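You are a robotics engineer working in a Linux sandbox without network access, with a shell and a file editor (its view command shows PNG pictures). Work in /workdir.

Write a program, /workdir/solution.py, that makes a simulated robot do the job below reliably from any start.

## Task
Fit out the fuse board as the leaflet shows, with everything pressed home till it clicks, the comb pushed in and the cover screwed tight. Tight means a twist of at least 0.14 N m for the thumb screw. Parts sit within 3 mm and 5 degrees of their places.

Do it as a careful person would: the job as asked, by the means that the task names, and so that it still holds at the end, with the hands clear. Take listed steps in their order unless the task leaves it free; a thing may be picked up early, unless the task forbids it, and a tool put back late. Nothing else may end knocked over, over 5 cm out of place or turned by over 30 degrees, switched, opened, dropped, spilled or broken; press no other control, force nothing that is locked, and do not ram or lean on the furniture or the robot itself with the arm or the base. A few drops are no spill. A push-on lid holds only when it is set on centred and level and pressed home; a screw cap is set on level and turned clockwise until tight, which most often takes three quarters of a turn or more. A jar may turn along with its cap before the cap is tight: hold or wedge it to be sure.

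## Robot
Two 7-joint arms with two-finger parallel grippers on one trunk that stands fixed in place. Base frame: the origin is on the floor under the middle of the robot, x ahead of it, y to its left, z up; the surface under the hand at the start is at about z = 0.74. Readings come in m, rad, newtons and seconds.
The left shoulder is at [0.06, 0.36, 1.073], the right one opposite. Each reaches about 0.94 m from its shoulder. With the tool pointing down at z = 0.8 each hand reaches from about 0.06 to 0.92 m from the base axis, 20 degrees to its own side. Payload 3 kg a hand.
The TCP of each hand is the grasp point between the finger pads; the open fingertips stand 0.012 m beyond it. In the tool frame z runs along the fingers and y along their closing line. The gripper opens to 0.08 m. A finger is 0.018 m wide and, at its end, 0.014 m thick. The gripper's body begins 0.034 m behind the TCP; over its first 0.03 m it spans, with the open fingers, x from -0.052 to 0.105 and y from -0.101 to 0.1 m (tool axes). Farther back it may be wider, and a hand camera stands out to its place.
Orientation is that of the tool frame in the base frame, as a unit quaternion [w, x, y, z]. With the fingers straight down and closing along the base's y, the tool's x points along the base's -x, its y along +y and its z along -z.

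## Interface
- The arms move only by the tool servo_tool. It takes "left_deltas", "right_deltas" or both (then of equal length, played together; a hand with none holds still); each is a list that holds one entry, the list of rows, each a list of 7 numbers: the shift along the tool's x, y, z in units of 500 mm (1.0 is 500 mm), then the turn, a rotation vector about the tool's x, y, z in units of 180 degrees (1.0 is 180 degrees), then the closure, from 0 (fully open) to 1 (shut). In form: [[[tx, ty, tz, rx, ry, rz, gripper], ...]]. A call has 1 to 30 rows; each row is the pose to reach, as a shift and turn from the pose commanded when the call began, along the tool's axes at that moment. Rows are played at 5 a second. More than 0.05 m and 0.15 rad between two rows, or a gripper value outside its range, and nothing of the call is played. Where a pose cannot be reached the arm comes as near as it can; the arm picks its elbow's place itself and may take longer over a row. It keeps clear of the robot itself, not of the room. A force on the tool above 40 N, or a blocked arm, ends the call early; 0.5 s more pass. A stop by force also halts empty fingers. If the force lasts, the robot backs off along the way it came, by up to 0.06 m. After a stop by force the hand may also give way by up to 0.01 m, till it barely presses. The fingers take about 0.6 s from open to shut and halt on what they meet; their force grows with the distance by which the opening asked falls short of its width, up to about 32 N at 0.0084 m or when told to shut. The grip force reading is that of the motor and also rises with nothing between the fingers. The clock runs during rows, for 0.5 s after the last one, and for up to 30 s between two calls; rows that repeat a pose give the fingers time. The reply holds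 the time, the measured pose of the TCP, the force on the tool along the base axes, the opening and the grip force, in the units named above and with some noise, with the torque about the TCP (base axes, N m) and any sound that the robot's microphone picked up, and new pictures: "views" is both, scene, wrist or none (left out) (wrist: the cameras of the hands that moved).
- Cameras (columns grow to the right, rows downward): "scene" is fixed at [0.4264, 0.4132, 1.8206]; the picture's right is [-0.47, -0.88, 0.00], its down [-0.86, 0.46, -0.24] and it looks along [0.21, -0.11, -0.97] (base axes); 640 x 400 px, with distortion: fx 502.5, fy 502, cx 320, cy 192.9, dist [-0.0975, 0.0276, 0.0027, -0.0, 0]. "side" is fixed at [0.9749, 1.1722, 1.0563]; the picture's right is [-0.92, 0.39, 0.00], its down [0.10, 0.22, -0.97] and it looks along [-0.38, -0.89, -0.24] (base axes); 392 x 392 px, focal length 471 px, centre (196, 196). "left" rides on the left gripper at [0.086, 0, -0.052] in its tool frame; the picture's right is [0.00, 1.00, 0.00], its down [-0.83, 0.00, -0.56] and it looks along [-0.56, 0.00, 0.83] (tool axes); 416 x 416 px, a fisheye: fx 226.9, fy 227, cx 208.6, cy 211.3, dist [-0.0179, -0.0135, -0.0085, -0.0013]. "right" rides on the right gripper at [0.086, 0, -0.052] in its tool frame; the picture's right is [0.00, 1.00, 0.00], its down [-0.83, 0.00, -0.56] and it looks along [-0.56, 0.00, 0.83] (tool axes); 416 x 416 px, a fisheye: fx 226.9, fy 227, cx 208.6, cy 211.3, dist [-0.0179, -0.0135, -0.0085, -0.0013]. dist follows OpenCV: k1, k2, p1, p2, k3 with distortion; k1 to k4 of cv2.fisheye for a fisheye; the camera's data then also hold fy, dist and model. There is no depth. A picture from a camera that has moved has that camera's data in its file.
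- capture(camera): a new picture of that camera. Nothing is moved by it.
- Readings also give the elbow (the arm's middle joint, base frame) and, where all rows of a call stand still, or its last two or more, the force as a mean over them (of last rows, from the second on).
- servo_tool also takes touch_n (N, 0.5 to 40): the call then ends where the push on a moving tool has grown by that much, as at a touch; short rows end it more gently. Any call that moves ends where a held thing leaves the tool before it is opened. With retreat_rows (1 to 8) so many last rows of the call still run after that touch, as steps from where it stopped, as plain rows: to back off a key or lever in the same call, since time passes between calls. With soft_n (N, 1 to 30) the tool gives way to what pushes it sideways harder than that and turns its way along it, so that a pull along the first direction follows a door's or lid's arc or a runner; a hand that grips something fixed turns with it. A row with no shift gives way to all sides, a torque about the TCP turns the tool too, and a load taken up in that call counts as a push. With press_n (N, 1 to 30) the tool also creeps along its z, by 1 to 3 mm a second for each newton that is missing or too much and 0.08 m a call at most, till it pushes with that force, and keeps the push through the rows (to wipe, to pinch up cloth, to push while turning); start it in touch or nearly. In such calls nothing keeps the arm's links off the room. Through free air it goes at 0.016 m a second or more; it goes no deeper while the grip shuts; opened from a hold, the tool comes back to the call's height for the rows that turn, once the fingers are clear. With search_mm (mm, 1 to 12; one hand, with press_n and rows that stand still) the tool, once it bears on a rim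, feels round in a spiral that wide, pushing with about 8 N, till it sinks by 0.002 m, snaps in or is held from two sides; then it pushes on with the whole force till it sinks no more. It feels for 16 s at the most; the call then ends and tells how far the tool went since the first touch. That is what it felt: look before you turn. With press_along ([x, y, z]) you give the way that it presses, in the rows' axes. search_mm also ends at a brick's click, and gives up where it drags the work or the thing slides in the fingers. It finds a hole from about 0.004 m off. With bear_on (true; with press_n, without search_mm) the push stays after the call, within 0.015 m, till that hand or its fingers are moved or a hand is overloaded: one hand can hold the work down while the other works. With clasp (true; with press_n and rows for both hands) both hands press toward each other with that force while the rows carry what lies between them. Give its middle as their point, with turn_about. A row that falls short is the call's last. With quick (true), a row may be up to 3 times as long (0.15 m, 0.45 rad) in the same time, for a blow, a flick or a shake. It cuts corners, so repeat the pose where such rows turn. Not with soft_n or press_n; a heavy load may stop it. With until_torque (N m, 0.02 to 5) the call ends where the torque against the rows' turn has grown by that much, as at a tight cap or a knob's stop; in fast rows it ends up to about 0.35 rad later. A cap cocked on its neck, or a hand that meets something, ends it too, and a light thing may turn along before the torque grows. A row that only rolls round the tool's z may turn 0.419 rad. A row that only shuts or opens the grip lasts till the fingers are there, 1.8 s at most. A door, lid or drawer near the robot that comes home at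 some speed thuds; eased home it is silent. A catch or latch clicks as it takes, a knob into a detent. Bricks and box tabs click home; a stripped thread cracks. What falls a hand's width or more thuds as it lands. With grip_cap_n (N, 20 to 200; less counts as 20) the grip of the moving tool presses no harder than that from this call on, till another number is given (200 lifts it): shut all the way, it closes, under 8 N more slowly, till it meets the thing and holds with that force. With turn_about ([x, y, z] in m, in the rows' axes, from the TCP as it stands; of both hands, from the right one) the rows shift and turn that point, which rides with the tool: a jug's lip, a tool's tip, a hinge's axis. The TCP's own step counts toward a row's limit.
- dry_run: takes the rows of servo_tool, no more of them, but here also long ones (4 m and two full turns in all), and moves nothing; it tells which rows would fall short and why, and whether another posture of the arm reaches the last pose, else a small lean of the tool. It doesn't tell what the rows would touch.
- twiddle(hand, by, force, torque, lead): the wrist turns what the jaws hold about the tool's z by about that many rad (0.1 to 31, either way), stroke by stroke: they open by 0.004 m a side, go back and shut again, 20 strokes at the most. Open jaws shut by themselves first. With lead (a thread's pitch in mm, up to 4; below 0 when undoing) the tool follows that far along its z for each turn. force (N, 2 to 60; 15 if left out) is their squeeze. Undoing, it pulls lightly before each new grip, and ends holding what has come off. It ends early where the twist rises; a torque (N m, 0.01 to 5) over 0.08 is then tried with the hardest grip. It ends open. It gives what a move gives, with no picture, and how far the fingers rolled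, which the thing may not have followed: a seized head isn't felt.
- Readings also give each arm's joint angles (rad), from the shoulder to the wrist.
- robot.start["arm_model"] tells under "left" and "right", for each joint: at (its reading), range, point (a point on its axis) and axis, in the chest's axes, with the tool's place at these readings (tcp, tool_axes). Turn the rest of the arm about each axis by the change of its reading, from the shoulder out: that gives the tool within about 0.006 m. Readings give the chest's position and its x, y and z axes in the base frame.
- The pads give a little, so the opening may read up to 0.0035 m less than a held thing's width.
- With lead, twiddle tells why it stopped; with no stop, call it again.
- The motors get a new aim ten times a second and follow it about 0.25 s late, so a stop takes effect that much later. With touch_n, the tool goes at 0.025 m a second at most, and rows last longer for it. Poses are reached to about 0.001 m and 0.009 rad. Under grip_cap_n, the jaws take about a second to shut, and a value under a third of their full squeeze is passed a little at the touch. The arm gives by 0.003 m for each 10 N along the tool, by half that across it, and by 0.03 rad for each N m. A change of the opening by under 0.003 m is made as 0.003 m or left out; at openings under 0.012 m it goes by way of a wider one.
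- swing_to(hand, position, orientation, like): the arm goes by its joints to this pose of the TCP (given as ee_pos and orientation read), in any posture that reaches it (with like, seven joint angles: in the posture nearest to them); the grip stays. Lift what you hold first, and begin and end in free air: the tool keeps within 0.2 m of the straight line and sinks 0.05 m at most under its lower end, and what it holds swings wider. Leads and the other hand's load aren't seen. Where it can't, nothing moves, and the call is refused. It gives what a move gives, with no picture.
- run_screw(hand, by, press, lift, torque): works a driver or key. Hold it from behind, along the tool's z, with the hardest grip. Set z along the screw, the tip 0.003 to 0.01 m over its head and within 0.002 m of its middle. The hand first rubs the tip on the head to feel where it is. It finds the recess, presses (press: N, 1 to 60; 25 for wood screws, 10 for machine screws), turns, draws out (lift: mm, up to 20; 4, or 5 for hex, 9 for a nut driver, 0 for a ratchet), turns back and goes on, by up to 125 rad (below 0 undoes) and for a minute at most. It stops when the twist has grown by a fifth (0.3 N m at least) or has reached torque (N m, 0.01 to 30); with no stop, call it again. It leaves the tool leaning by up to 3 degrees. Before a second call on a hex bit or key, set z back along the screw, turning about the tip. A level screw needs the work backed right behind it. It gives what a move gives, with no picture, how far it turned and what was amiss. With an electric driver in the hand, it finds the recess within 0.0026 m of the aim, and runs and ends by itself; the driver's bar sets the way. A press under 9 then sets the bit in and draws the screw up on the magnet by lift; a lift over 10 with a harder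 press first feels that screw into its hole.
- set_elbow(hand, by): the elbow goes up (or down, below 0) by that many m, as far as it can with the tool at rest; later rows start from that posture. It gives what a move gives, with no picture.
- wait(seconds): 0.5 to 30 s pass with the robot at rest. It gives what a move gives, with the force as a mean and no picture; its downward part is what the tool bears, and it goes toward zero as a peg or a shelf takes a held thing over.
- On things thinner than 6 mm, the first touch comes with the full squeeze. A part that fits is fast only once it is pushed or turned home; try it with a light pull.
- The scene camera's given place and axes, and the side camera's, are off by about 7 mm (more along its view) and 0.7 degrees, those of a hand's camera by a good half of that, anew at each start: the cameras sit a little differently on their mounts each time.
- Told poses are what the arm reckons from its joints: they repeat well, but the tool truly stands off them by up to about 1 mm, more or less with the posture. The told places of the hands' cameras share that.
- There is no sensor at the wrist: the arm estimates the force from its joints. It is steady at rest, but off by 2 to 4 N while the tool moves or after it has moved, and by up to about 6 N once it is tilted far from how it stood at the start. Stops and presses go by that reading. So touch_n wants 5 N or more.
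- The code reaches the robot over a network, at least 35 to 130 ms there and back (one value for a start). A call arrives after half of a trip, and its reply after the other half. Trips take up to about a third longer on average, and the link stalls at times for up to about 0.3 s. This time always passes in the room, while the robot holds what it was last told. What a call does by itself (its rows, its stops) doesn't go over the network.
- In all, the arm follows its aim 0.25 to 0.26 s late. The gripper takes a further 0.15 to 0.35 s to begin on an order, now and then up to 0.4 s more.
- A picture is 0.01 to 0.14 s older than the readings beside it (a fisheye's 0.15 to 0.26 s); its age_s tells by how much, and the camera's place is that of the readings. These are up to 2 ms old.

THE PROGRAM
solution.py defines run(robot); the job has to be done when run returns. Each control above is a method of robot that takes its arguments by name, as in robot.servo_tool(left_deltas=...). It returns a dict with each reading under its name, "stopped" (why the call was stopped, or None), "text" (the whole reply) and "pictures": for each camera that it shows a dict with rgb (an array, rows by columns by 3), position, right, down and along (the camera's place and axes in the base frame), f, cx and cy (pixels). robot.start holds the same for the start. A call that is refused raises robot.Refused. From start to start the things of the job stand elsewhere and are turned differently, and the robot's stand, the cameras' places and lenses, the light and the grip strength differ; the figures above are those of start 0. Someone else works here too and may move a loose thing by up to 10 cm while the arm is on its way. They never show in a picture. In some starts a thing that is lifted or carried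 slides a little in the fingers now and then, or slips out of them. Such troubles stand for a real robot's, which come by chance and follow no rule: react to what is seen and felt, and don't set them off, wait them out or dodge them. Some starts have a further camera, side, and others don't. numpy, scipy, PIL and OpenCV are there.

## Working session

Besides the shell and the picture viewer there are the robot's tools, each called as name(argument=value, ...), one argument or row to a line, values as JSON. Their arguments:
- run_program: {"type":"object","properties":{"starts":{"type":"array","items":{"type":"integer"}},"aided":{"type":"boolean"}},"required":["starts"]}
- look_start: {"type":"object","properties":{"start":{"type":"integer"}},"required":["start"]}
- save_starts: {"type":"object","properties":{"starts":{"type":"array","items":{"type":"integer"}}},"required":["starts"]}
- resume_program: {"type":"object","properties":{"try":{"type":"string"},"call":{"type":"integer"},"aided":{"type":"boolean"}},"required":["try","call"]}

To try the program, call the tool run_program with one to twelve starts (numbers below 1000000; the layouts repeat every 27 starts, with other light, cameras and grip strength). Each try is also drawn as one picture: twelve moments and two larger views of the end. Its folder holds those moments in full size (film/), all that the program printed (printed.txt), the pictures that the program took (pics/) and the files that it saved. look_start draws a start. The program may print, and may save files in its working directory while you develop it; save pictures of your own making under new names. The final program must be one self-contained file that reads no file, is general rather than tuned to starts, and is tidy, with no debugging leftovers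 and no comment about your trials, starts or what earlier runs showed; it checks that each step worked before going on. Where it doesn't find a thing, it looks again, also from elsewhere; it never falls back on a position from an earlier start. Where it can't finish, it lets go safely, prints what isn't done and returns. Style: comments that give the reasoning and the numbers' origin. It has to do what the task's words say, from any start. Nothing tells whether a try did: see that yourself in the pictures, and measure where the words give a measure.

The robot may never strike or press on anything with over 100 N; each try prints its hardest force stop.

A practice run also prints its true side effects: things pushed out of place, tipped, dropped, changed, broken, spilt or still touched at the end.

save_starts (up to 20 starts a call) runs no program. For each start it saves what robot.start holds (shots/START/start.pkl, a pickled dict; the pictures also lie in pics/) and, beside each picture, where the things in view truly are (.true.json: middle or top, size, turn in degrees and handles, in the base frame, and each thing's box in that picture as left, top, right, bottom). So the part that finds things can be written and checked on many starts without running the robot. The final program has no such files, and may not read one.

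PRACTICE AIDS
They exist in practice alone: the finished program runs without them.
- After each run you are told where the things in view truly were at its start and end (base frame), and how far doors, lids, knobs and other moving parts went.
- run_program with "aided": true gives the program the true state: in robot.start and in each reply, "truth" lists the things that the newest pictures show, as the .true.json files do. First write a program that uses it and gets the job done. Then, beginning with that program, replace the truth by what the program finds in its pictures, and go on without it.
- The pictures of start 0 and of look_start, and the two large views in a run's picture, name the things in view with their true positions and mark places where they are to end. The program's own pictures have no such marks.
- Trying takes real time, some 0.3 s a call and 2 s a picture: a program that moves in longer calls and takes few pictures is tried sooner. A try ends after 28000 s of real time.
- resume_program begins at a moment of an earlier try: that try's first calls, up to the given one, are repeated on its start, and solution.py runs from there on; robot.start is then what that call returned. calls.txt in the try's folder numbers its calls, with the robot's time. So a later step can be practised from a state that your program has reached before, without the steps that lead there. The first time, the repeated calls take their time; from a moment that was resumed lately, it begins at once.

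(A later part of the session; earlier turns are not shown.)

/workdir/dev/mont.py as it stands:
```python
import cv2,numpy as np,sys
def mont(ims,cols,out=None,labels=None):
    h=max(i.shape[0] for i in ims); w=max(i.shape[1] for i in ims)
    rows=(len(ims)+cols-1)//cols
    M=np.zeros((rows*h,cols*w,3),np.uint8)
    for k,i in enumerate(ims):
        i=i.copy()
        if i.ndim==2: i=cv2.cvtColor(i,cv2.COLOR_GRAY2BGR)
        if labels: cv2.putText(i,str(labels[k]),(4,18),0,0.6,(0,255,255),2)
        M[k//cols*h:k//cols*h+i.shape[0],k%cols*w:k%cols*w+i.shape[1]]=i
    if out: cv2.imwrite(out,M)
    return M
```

View /tmp/m0.png

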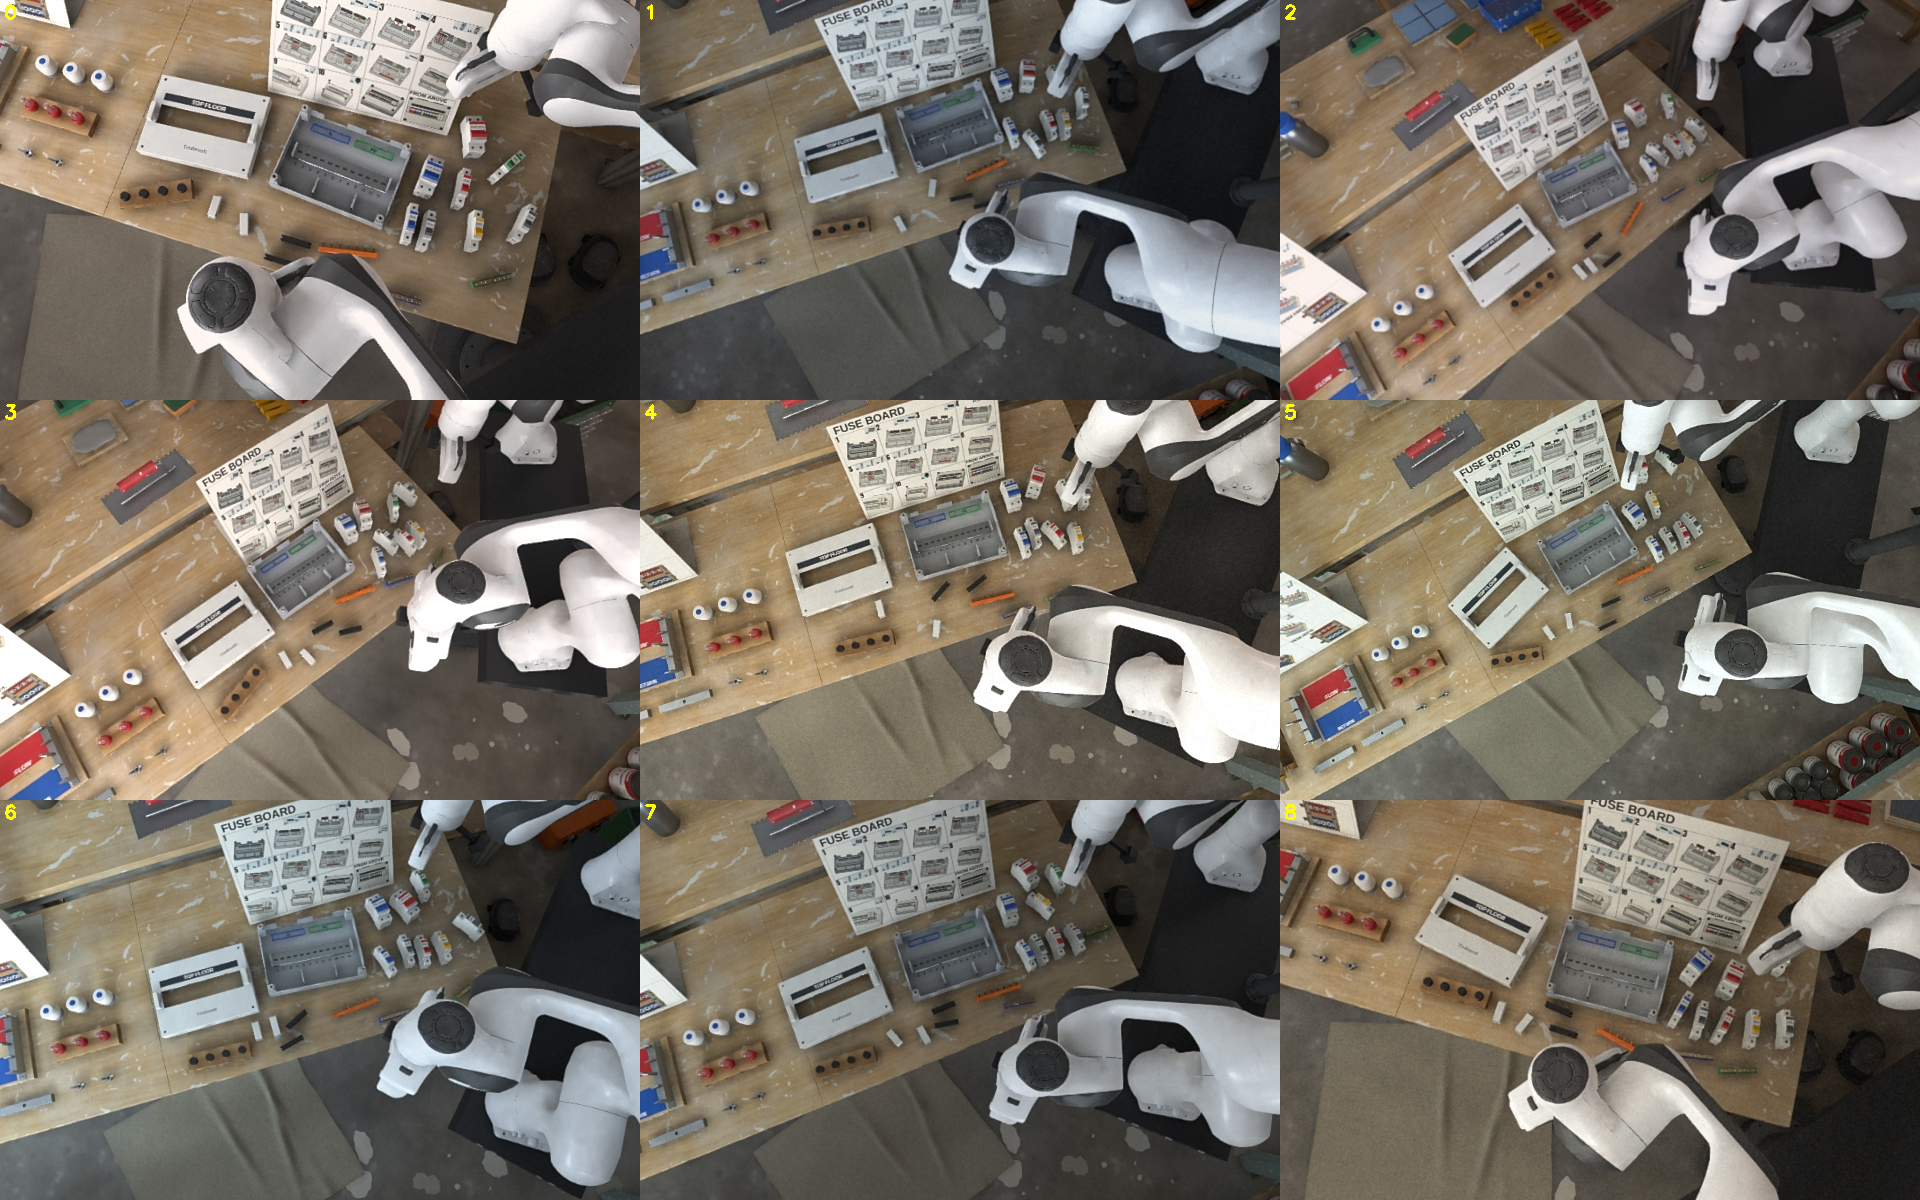

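View /tmp/m1.png

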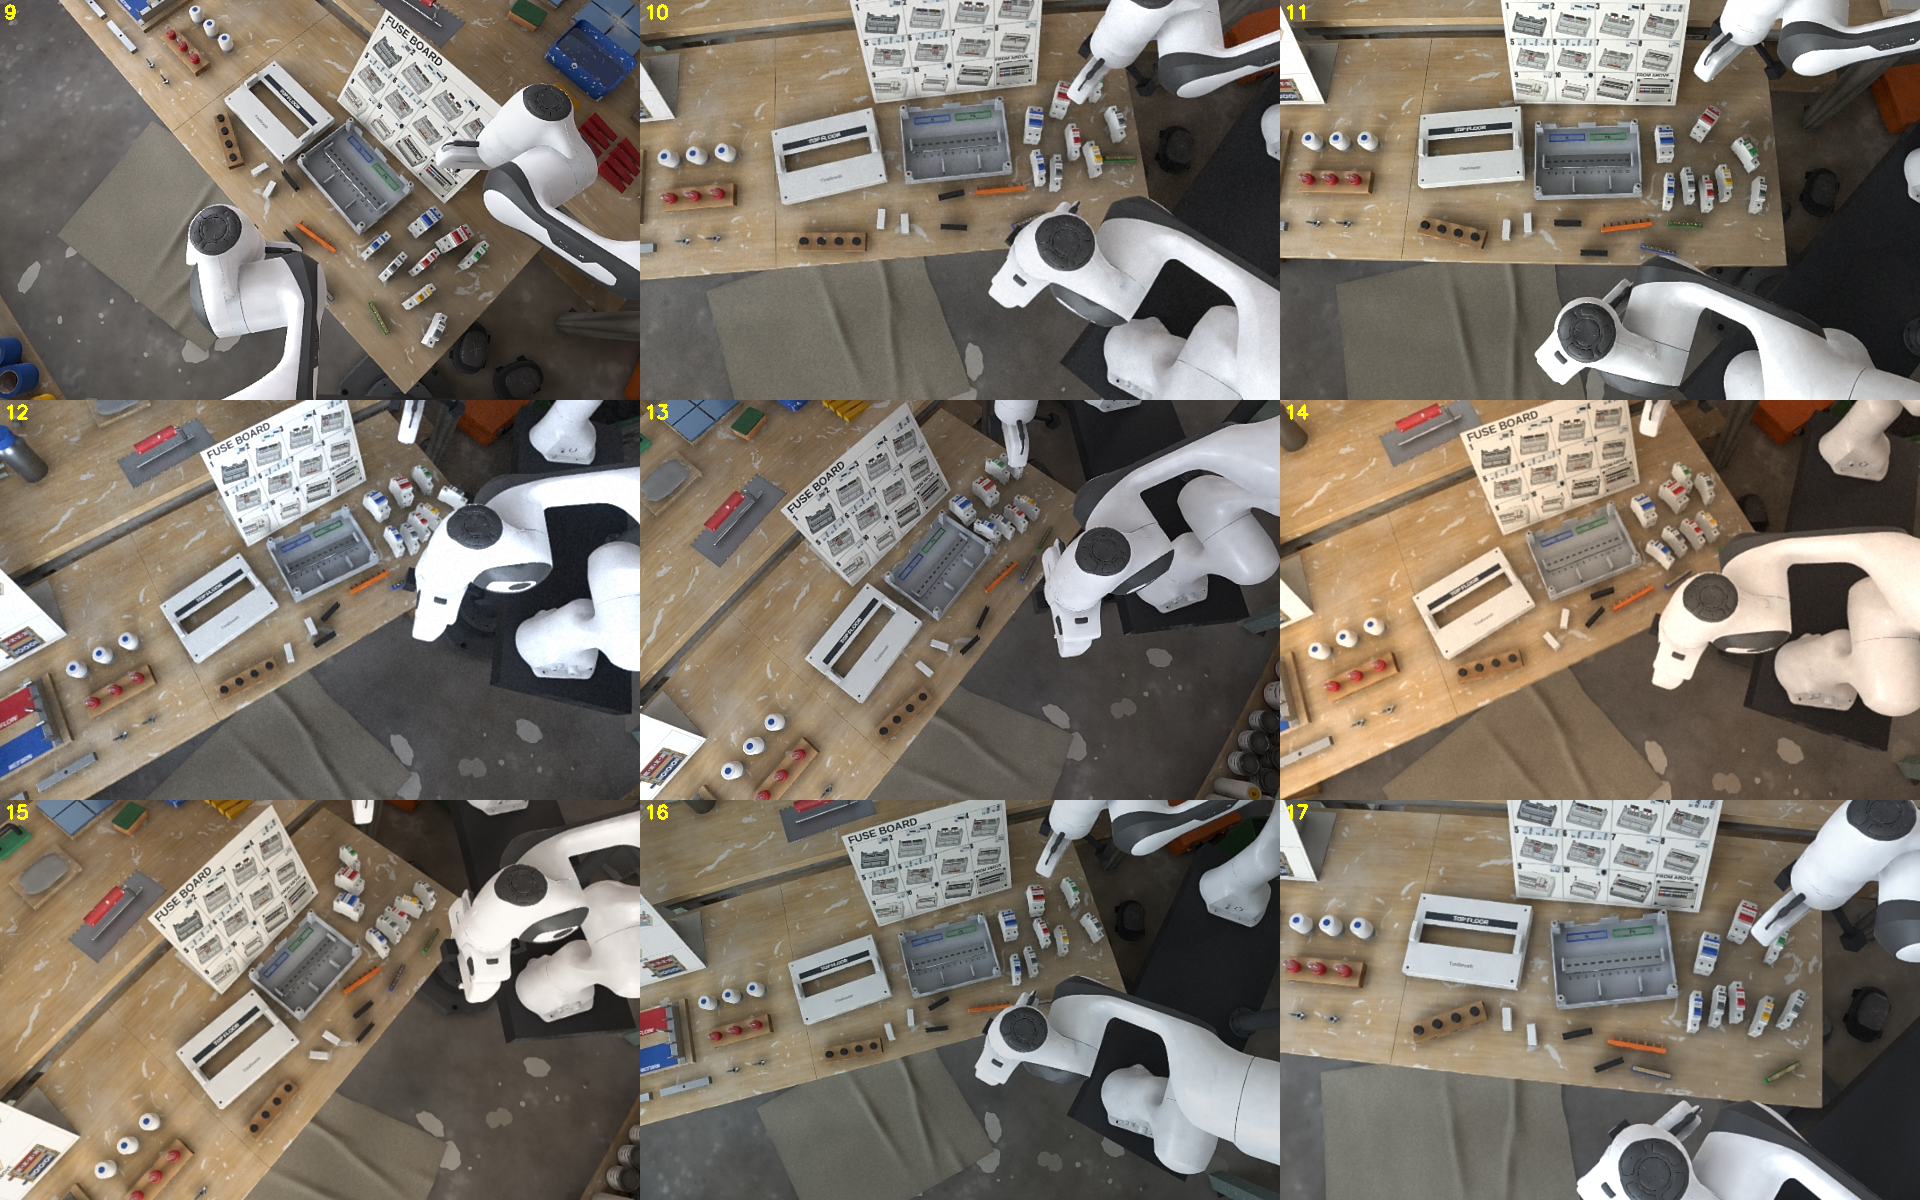

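View /tmp/m2.png

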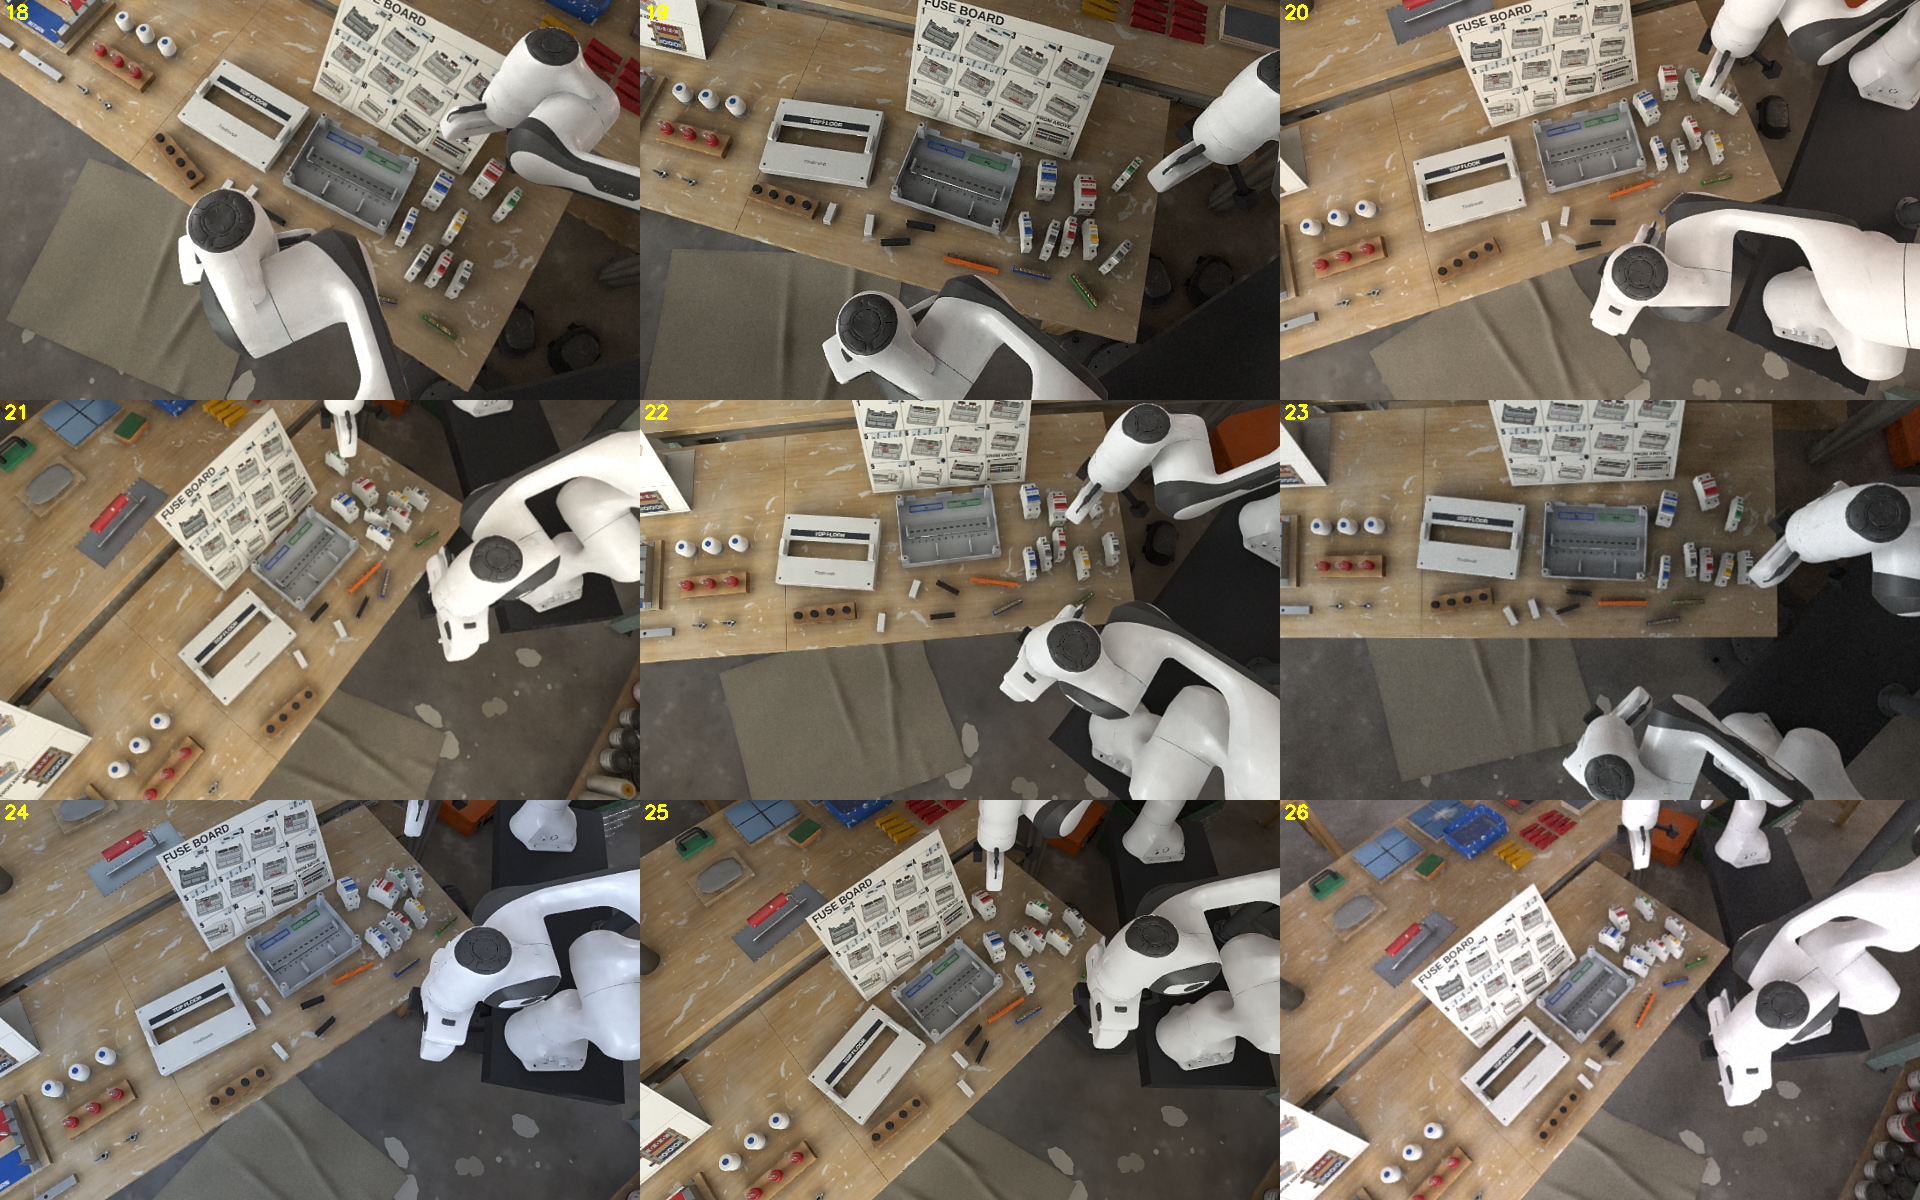

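```bash
cd /workdir; cat > dev/tab.py <<'E'
import json,glob,pickle,numpy as np,collections
allp=collections.defaultdict(list)
for s in range(27):
    T={}
    for f in glob.glob(f'shots/{s}/pics/*.true.json'):
        for t in json.load(open(f))['things']:
            T[(t['name'],tuple(t['centre']))]=t
    d=pickle.load(open(f'shots/{s}/start.pkl','rb'))
    b=[t for t in T.values() if t['name']=='fuse board box'][0]
    c=[t for t in T.values() if t['name']=='fuse board cover'][0]
    print(s,b['centre'],b['yaw'],'cov',c['centre'][:2],c['yaw'],b['foot_top_z'],len(T),list(d['pictures']),'L',d['left_ee_pos'],'R',d['right_ee_pos'],d['chest position'][2])
    a=np.radians(b['yaw']);R=np.array([[np.cos(a),-np.sin(a)],[np.sin(a),np.cos(a)]])
    for t in T.values():
        p=R.T@(np.array(t['centre'][:2])-b['centre'][:2])
        allp[t['name']].append([*t['centre'][:2],*p,(t['yaw']-b['yaw']+180)%360-180,t['yaw'],*t['size'],t['tilt']])
np.set_printoptions(precision=3,suppress=True,linewidth=200)
for k,v in allp.items():
    v=np.array(v);print(k,len(v));print('   ',v.min(0));print('   ',v.max(0))
E
python3 dev/tab.py
```

```text
0 [0.682, 0.244, 0.771] -140.0 cov [0.914, 0.468] -132.0 [0.74, 0.802] 16 ['scene', 'right', 'left', 'side'] L [0.4852, 0.4973, 1.0362] R [0.6361, -0.0251, 1.0152] 1.0728
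1 [0.697, 0.218, 0.771] -133.0 cov [0.921, 0.432] -137.0 [0.74, 0.802] 16 ['scene', 'right', 'left', 'side'] L [0.4857, 0.468, 0.9881] R [0.4831, 0.0414, 1.0292] 1.073
2 [0.702, 0.245, 0.771] -147.0 cov [0.927, 0.495] -134.0 [0.74, 0.802] 16 ['scene', 'right', 'left', 'side'] L [0.4133, 0.5292, 1.0126] R [0.4079, 0.0359, 1.0511] 1.073
3 [0.728, 0.247, 0.771] -135.0 cov [0.928, 0.475] -134.0 [0.74, 0.802] 16 ['scene', 'right', 'left', 'side'] L [0.434, 0.4442, 1.0112] R [0.4088, 0.0404, 1.0743] 1.0731
4 [0.707, 0.226, 0.771] -137.0 cov [0.949, 0.456] -134.0 [0.74, 0.802] 16 ['scene', 'right', 'left', 'side'] L [0.4598, 0.4771, 1.04] R [0.4841, 0.0318, 1.0269] 1.0731
5 [0.694, 0.239, 0.771] -134.0 cov [0.922, 0.465] -119.0 [0.74, 0.802] 16 ['scene', 'right', 'left', 'side'] L [0.3821, 0.44, 1.0855] R [0.6131, 0.0354, 1.0147] 1.073
6 [0.702, 0.26, 0.771] -140.0 cov [0.902, 0.488] -135.0 [0.74, 0.802] 16 ['scene', 'right', 'left', 'side'] L [0.4046, 0.4065, 1.0183] R [0.5518, -0.0325, 0.9937] 1.0732
7 [0.695, 0.261, 0.771] -138.0 cov [0.931, 0.49] -133.0 [0.74, 0.802] 16 ['scene', 'right', 'left', 'side'] L [0.4445, 0.5036, 0.9887] R [0.4845, 0.0177, 1.0307] 1.073
8 [0.684, 0.27, 0.771] -134.0 cov [0.923, 0.486] -146.0 [0.74, 0.802] 16 ['scene', 'right', 'left', 'side'] L [0.4667, 0.4726, 0.9923] R [0.4843, 0.0343, 1.0738] 1.073
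9 [0.72, 0.237, 0.771] -138.0 cov [0.907, 0.455] -135.0 [0.74, 0.802] 16 ['scene', 'right', 'left', 'side'] L [0.4584, 0.4513, 0.9868] R [0.6648, -0.0047, 0.9948] 1.073
10 [0.706, 0.242, 0.771] -134.0 cov [0.923, 0.471] -127.0 [0.74, 0.802] 16 ['scene', 'right', 'left', 'side'] L [0.4119, 0.3824, 1.0182] R [0.5296, 0.0022, 0.9932] 1.0731
11 [0.702, 0.266, 0.771] -133.0 cov [0.933, 0.451] -129.0 [0.74, 0.802] 16 ['scene', 'right', 'left', 'side'] L [0.4094, 0.5319, 0.9815] R [0.5909, -0.0262, 1.0275] 1.0731
12 [0.698, 0.256, 0.771] -138.0 cov [0.93, 0.479] -129.0 [0.74, 0.802] 16 ['scene', 'right', 'left', 'side'] L [0.4451, 0.4298, 1.0378] R [0.5501, 0.0221, 1.0636] 1.0729
13 [0.674, 0.249, 0.771] -133.0 cov [0.894, 0.445] -132.0 [0.74, 0.802] 16 ['scene', 'right', 'left', 'side'] L [0.4559, 0.4885, 1.0457] R [0.4805, 0.0651, 1.0257] 1.073
14 [0.698, 0.252, 0.771] -137.0 cov [0.916, 0.482] -127.0 [0.74, 0.802] 16 ['scene', 'right', 'left', 'side'] L [0.4262, 0.4641, 0.9954] R [0.6032, 0.0152, 1.0712] 1.0731
15 [0.714, 0.24, 0.771] -135.0 cov [0.907, 0.459] -142.0 [0.74, 0.802] 16 ['scene', 'right', 'left', 'side'] L [0.3964, 0.3756, 1.0371] R [0.568, -0.0234, 1.0745] 1.073
16 [0.69, 0.265, 0.771] -135.0 cov [0.931, 0.484] -131.0 [0.74, 0.802] 16 ['scene', 'right', 'left', 'side'] L [0.4485, 0.421, 0.9938] R [0.553, -0.0135, 1.0495] 1.073
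17 [0.707, 0.241, 0.771] -124.0 cov [0.95, 0.461] -137.0 [0.74, 0.802] 16 ['scene', 'right', 'left', 'side'] L [0.3895, 0.4585, 1.0128] R [0.5156, 0.0237, 1.0614] 1.073
18 [0.699, 0.242, 0.771] -130.0 cov [0.902, 0.466] -134.0 [0.74, 0.802] 16 ['scene', 'right', 'left', 'side'] L [0.4774, 0.4578, 1.0608] R [0.6532, 0.0024, 0.9843] 1.073
19 [0.692, 0.251, 0.771] -139.0 cov [0.935, 0.485] -129.0 [0.74, 0.802] 16 ['scene', 'right', 'left', 'side'] L [0.4174, 0.5255, 0.9869] R [0.4095, -0.031, 1.0888] 1.073
20 [0.693, 0.227, 0.771] -139.0 cov [0.925, 0.454] -138.0 [0.74, 0.802] 16 ['scene', 'right', 'left', 'side'] L [0.4697, 0.5079, 0.9997] R [0.4835, 0.0392, 1.0406] 1.0729
21 [0.715, 0.217, 0.771] -137.0 cov [0.923, 0.454] -140.0 [0.74, 0.802] 16 ['scene', 'right', 'left', 'side'] L [0.4615, 0.5002, 1.0325] R [0.5971, 0.0211, 1.0261] 1.0729
22 [0.728, 0.236, 0.771] -133.0 cov [0.927, 0.491] -144.0 [0.74, 0.802] 16 ['scene', 'right', 'left', 'side'] L [0.3699, 0.3824, 1.017] R [0.4843, 0.0321, 0.9965] 1.073
23 [0.687, 0.263, 0.771] -138.0 cov [0.924, 0.476] -142.0 [0.74, 0.802] 16 ['scene', 'right', 'left', 'side'] L [0.3865, 0.5179, 0.9838] R [0.4076, 0.0485, 1.0888] 1.073
24 [0.703, 0.225, 0.771] -133.0 cov [0.935, 0.492] -140.0 [0.74, 0.802] 16 ['scene', 'right', 'left', 'side'] L [0.3963, 0.4536, 1.024] R [0.4849, -0.0237, 1.0368] 1.073
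25 [0.723, 0.247, 0.771] -135.0 cov [0.924, 0.468] -125.0 [0.74, 0.802] 16 ['scene', 'right', 'left', 'side'] L [0.4063, 0.3893, 1.0253] R [0.6128, 0.0065, 0.9851] 1.073
26 [0.686, 0.244, 0.771] -135.0 cov [0.905, 0.471] -136.0 [0.74, 0.802] 16 ['scene', 'right', 'left', 'side'] L [0.4223, 0.5545, 1.085] R [0.5255, -0.0373, 1.0656] 1.073
fuse board box 27
    [   0.674    0.217    0.       0.       0.    -147.       0.26     0.19     0.062    0.   ]
    [   0.728    0.27     0.       0.       0.    -124.       0.26     0.19     0.062    0.   ]
comb busbar 27
    [   0.506    0.262    0.033   -0.198  -15.    -150.       0.124    0.02     0.016    0.   ]
    [   0.565    0.341    0.103   -0.129   32.    -115.       0.124    0.02     0.016    0.   ]
cable entry plate 54
    [   0.507    0.318   -0.134   -0.253  -35.    -168.       0.064    0.011    0.026    0.   ]
    [   0.7      0.496    0.031   -0.12    33.    -104.       0.064    0.011    0.026    0.   ]
fuse board cover 27
    [   0.894    0.432   -0.353   -0.087  -13.    -146.       0.26     0.19     0.047    0.   ]
    [   0.95     0.495   -0.285    0.078   15.    -119.       0.26     0.19     0.047    0.   ]
red main switch 27
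    [   0.509   -0.062    0.244   -0.003  -38.    -171.       0.035    0.082    0.076    0.   ]
    [   0.627    0.046    0.303    0.168   27.    -112.       0.035    0.082    0.076    0.   ]
blue residual current switch 27
    [   0.571    0.04     0.175   -0.007  -26.    -160.       0.035    0.082    0.076    0.   ]
    [   0.617    0.108    0.227    0.106   16.    -124.       0.035    0.082    0.076    0.   ]
yellow twenty-five amp breaker 27
    [   0.392    0.032    0.248   -0.156  -29.    -153.       0.017    0.082    0.076    0.   ]
    [   0.533    0.097    0.349    0.048   29.    -109.       0.017    0.082    0.076    0.   ]
blue twenty amp breaker 27
    [   0.491    0.15     0.155   -0.133  -23.    -158.       0.017    0.082    0.076    0.   ]
    [   0.547    0.209    0.199   -0.048   23.    -114.       0.017    0.082    0.076    0.   ]
grey sixteen amp breaker 54
    [   0.333   -0.054    0.198   -0.147  -36.    -165.       0.017    0.082    0.076    0.   ]
    [  0.514   0.167   0.433   0.04   41.    -98.      0.017   0.082   0.076   0.   ]
red ten amp breaker 27
    [   0.421    0.044    0.246   -0.131  -14.    -148.       0.017    0.082    0.076    0.   ]
    [   0.515    0.13     0.308    0.046   23.    -114.       0.017    0.082    0.076    0.   ]
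green six amp breaker 27
    [   0.437   -0.102    0.309   -0.006  -31.    -169.       0.017    0.082    0.076    0.   ]
    [   0.583    0.003    0.399    0.14    29.    -104.       0.017    0.082    0.076    0.   ]
blue neutral bar 27
    [   0.379    0.208    0.056   -0.254  -34.    -169.       0.085    0.012    0.024    0.   ]
    [   0.496    0.337    0.238   -0.146   26.    -112.       0.085    0.012    0.024    0.   ]
green earth bar 27
    [   0.291    0.01     0.232   -0.276  -36.    -175.       0.085    0.012    0.024    0.   ]
    [   0.423    0.235    0.422   -0.071   34.    -103.       0.085    0.012    0.024    0.   ]
blanking plug 27
    [   0.642    0.397   -0.25    -0.239  -31.    -168.       0.017    0.052    0.017    0.   ]
    [   0.794    0.523   -0.097   -0.083   24.    -115.       0.017    0.052    0.017    0.   ]
```

look_start(
  start=3,
)

```text
clock: 0.0
left_ee_pos: [0.434, 0.4442, 1.0112]
left_orientation: [0.0, 0.0, 1.0, 0.0]
left_force: [0.0, 0.0, 0.0]
left_ft_torque: [0.0, 0.0, 0.0]
left_opening: 0.0799
left_finger_force: 0.0
left_joint angles: [-0.253, -0.426, 0.033, 2.676, 0.017, 0.894, -0.236]
left_elbow: [0.0071, 0.343, 1.3951]
right_ee_pos: [0.4088, 0.0404, 1.0743]
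right_orientation: [-0.001, 0.0, 1.0, -0.001]
right_force: [0.0, 0.0, 0.0]
right_ft_torque: [0.0, 0.0, 0.0]
right_opening: 0.0799
right_finger_force: 0.1
right_joint angles: [0.738, -0.051, 0.115, 2.121, 0.007, 1.073, 0.85]
right_elbow: [0.102, -0.309, 1.3931]
chest position: [0.0001, -0.0, 1.0731]
chest axes: [[1.0, 0.0, 0.0], [0.0, 1.0, 0.0], [0.0, 0.0, 1.0]]
pictures: runs/003_start3/pics/000_scene.png, runs/003_start3/pics/000_right.png, runs/003_start3/pics/000_left.png, runs/003_start3/pics/000_side.png
```

```bash
cd /workdir; python3 -c "
import cv2
im=cv2.imread('runs/003_start3/pics/000_scene.png')
cv2.imwrite('/tmp/a.png',cv2.resize(im,None,fx=2.5,fy=2.5,interpolation=cv2.INTER_CUBIC))
import sys; sys.path.insert(0,'dev')
from mont import *
r=range(12)
mont([cv2.imread(f'shots/{s}/pics/000_side.png') for s in r],4,f'/tmp/m0.png',list(r))
"; ls -R runs
```

```text
runs:
003_start3

runs/003_start3:
pics

runs/003_start3/pics:
000_left.json
000_left.png
000_right.json
000_right.png
000_scene.json
000_scene.png
000_side.json
000_side.png
```

View /tmp/a.png

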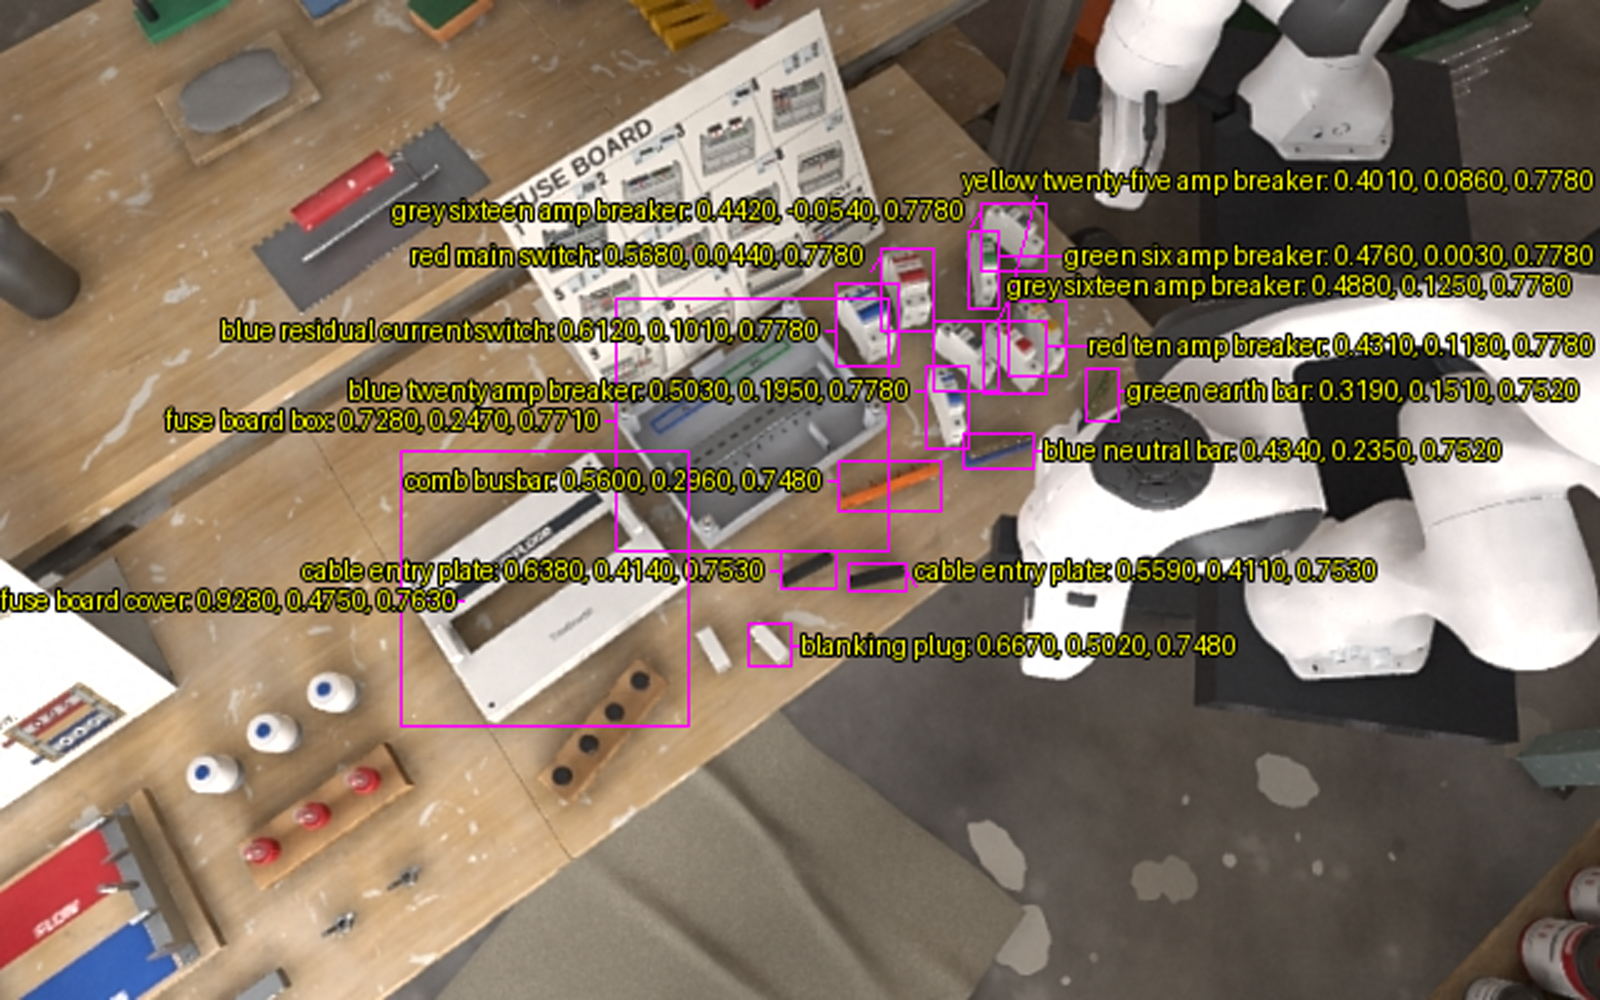

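View /tmp/m0.png

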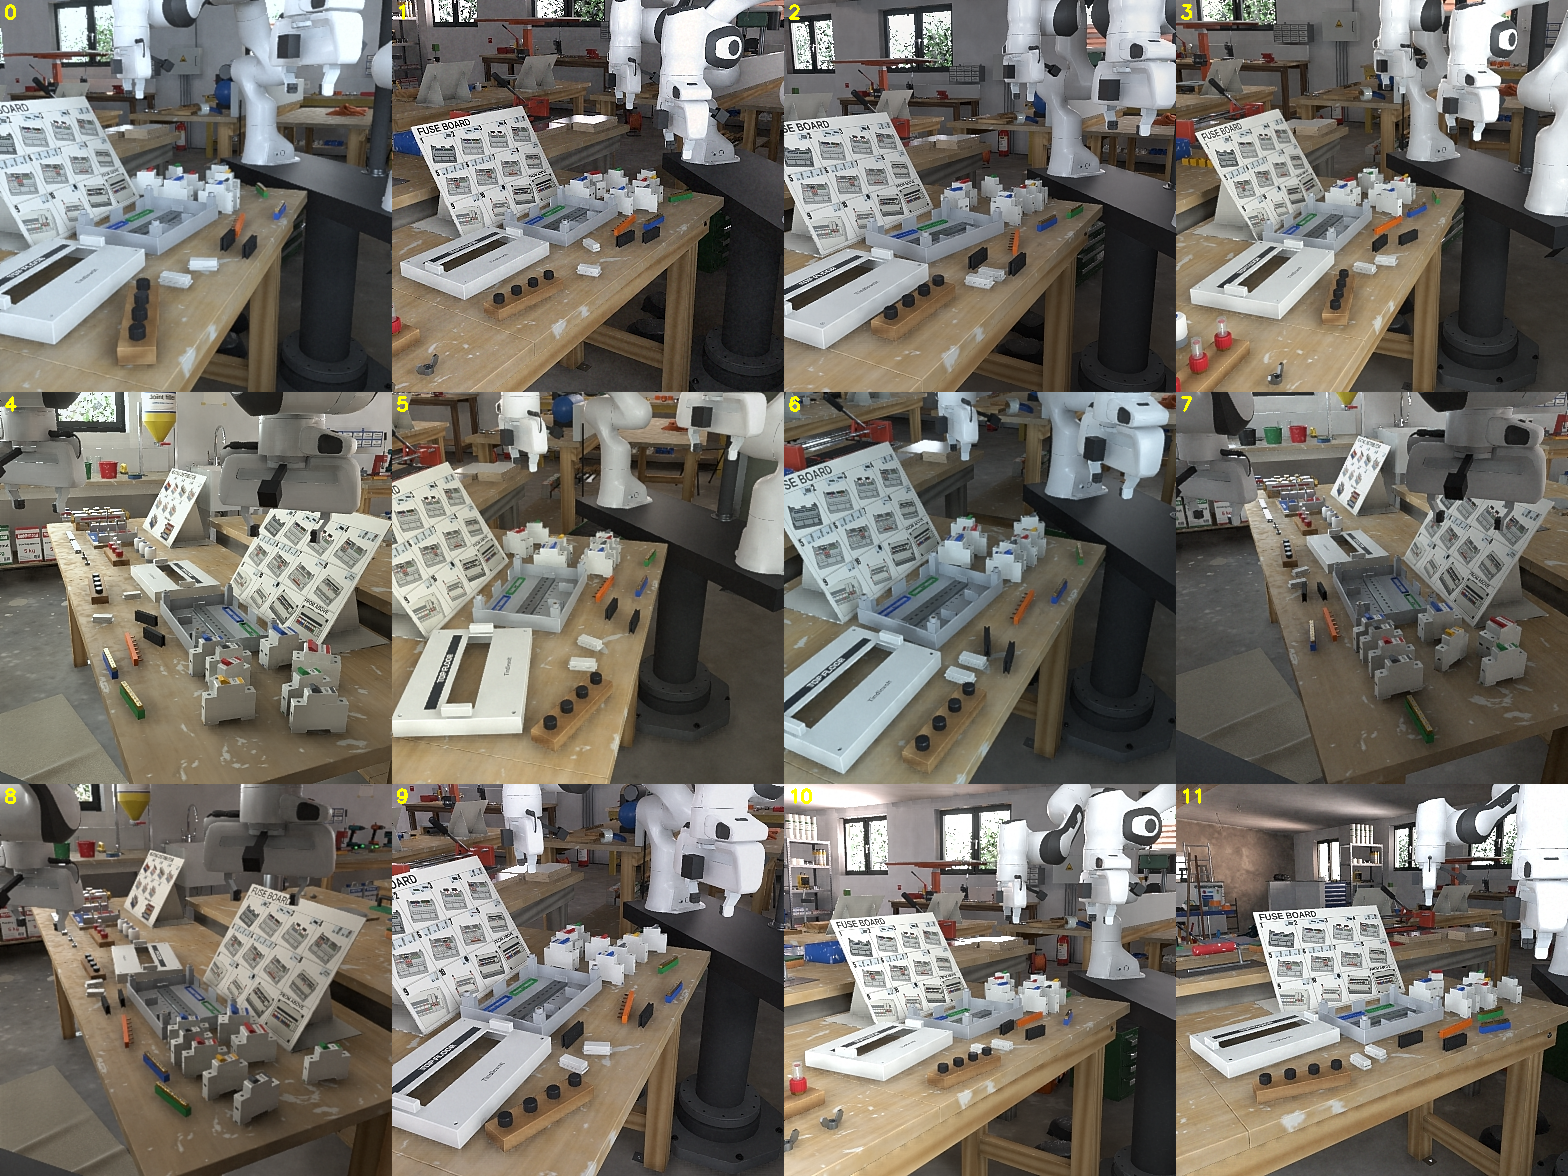

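```bash
cd /workdir; cat > dev/base0.py <<'E'
import numpy as np, cv2, json, pickle
from scipy.spatial.transform import Rotation as Rot
def quat_mat(q): return Rot.from_quat([q[1],q[2],q[3],q[0]]).as_matrix()
def mat_quat(R):
    q=Rot.from_matrix(R).as_quat(); return [float(q[3]),float(q[0]),float(q[1]),float(q[2])]
def Rz(a): return Rot.from_rotvec([0,0,a]).as_matrix()
def Rx(a): return Rot.from_rotvec([a,0,0]).as_matrix()
def Ry(a): return Rot.from_rotvec([0,a,0]).as_matrix()
DOWN=np.diag([-1.,1,-1])
CAM_P=np.array([0.086,0,-0.052])
class Arm:
    def __init__(s,robot,side):
        s.robot=robot; s.side=side; s.grip=0.0; s.take(robot.start)
    def take(s,r):
        s.r=r; s.p=np.array(r[s.side+'_ee_pos']); s.R=quat_mat(r[s.side+'_orientation'])
        s.f=np.array(r[s.side+'_force']); s.q=np.array(r[s.side+'_joint angles']); s.open=r[s.side+'_opening']
    def rows(s,p,R,step=0.045,ang=0.14,grip=None,n=None):
        d=s.R.T@(p-s.p); w=Rot.from_matrix(s.R.T@R).as_rotvec()
        n=n or max(1,int(np.ceil(max(np.linalg.norm(d)/step,np.linalg.norm(w)/ang))))
        g=s.grip if grip is None else grip
        return [[*map(float,d*k/n/0.5),*map(float,w*k/n/np.pi),float(g)] for k in range(1,n+1)]
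    def go(s,p,R=None,grip=None,step=0.045,hold=0,**kw):
        R=s.R if R is None else R
        if grip is not None: s.grip=grip
        while True:
            rows=s.rows(np.array(p,float),R,step)
            rows+=[rows[-1]]*hold
            r=s.robot.servo_tool(**{s.side+'_deltas':[rows[:30]]},**kw); s.take(r)
            if len(rows)<=30 or r['stopped']: break
        print(s.side,'t%.1f'%r['clock'],'p',s.p,'err',np.round((s.p-p)*1e3,1),'rot %.3f'%np.linalg.norm(Rot.from_matrix(s.R.T@R).as_rotvec()),'f',s.f,'o',s.open,'q',s.q,r['stopped'])
        return r
    def pic(s):
        return s.robot.capture(camera=s.side)['pictures'][s.side]
def thing(r,name): return [t for t in r['truth'] if t['name']==name]
E
cat > dev/e1.py <<'E'
def run(robot):
    st=robot.start
    print(type(st['truth']), str(st['truth'])[:600])
    L=Arm(robot,'left'); Rr=Arm(robot,'right')
    Rr.go([0.35,-0.35,1.05])
    r=L.go([0.3,0.6,1.1]); print(r['text']); print(r.keys())
    r=robot.capture(camera='scene'); print(r['text']); print(r.get('truth'))
    c=np.array([0.682,0.244,0.74]); B=Rz(np.radians(-140))
    R0=Rz(np.radians(-50))@DOWN
    L.go(c+B@[0,-0.05,0.33],R0); L.pic()
    L.go(c+B@[0,0.0,0.2],R0); L.pic()
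    L.go(c+B@[0,0.02,0.12],R0); L.pic()
    L.go(c+B@[-0.07,0.02,0.12],R0); L.pic()
    L.go(c+B@[0.07,0.02,0.12],R0); L.pic()
    robot.capture(camera='side')
E
cat dev/base0.py dev/e1.py > solution.py
cat > dev/cam.py <<'E'
import numpy as np,cv2,json
def project(c,P):
    P=np.asarray(P,float); d=P-np.array(c['position'])
    x=d@np.array(c['right']);y=d@np.array(c['down']);z=d@np.array(c['along'])
    if c.get('model')=='fisheye':
        r=np.hypot(x,y)+1e-12;t=np.arctan2(r,z);k=c['dist'];t2=t*t
        td=t*(1+t2*(k[0]+t2*(k[1]+t2*(k[2]+t2*k[3]))));u=x/r*td;v=y/r*td
    else:
        u=x/z;v=y/z
        if 'dist' in c:
            k1,k2,p1,p2,k3=c['dist'];r2=u*u+v*v;g=1+r2*(k1+r2*(k2+r2*k3))
            u,v=u*g+2*p1*u*v+p2*(r2+2*u*u),v*g+p1*(r2+2*v*v)+2*p2*u*v
    return np.stack([c['cx']+c['f']*u,c['cy']+c.get('fy',c['f'])*v],-1)
def ray(c,uv):
    uv=np.asarray(uv,float);u=(uv[...,0]-c['cx'])/c['f'];v=(uv[...,1]-c['cy'])/c.get('fy',c['f'])
    if c.get('model')=='fisheye':
        td=np.hypot(u,v)+1e-12;t=td.copy();k=c['dist']
        for _ in range(12):
            t2=t*t;t=td/(1+t2*(k[0]+t2*(k[1]+t2*(k[2]+t2*k[3]))))
        d=np.stack([u/td*np.sin(t),v/td*np.sin(t),np.cos(t)],-1)
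    else:
        x,y=u,v
        if 'dist' in c:
            k1,k2,p1,p2,k3=c['dist']
            for _ in range(12):
                r2=x*x+y*y;g=1+r2*(k1+r2*(k2+r2*k3))
                x,y=(u-2*p1*x*y-p2*(r2+2*x*x))/g,(v-p1*(r2+2*y*y)-2*p2*x*y)/g
        d=np.stack([x,y,np.ones_like(x)],-1);d/=np.linalg.norm(d,axis=-1,keepdims=True)
    return d@np.array([c['right'],c['down'],c['along']])
def onz(c,uv,z):
    d=ray(c,uv);p=np.array(c['position']);return p+d*((z-p[2])/d[...,2])[...,None]
def load(f):
    c=json.load(open(f+'.json'));c['bgr']=cv2.imread(f+'.png');return c
def plane(c,o,ex,ey,xr,yr,res):
    xs=np.arange(xr[0],xr[1],res);ys=np.arange(yr[1],yr[0],-res)
    P=np.array(o)+xs[None,:,None]*np.array(ex)+ys[:,None,None]*np.array(ey)
    uv=project(c,P).astype(np.float32)
    return cv2.remap(c['bgr'],uv[...,0],uv[...,1],cv2.INTER_CUBIC)
def tri(obs):
    A=np.zeros((3,3));b=np.zeros(3)
    for c,uv in obs:
        d=ray(c,uv);M=np.eye(3)-np.outer(d,d);A+=M;b+=M@np.array(c['position'])
    return np.linalg.solve(A,b)
E
python3 -c "
import sys; sys.path.insert(0,'dev')
from cam import *
c=load('shots/0/pics/000_scene'); s=load('shots/0/pics/000_side')
a=np.radians(-140);B=np.array([[np.cos(a),-np.sin(a),0],[np.sin(a),np.cos(a),0],[0,0,1]]);o=np.array([.682,.244,.74])
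for uv in [(120+445/3,272/3),(120+980/3,405/3)]: p=onz(c,uv,.745);print(p,B.T@(p-o))
p=tri([(c,(120+1120/3,40/3)),(s,(88,98))]);print(p,B.T@(p-o))
"
```

```text
[0.93085025 0.28056856 0.745     ] [-0.21413617  0.13194472  0.005     ]
[ 0.64135285 -0.02970284  0.745     ] [0.20707032 0.18354106 0.005     ]
[ 0.74381308 -0.12578244  1.00723972] [0.19034    0.32300247 0.26723972]
```

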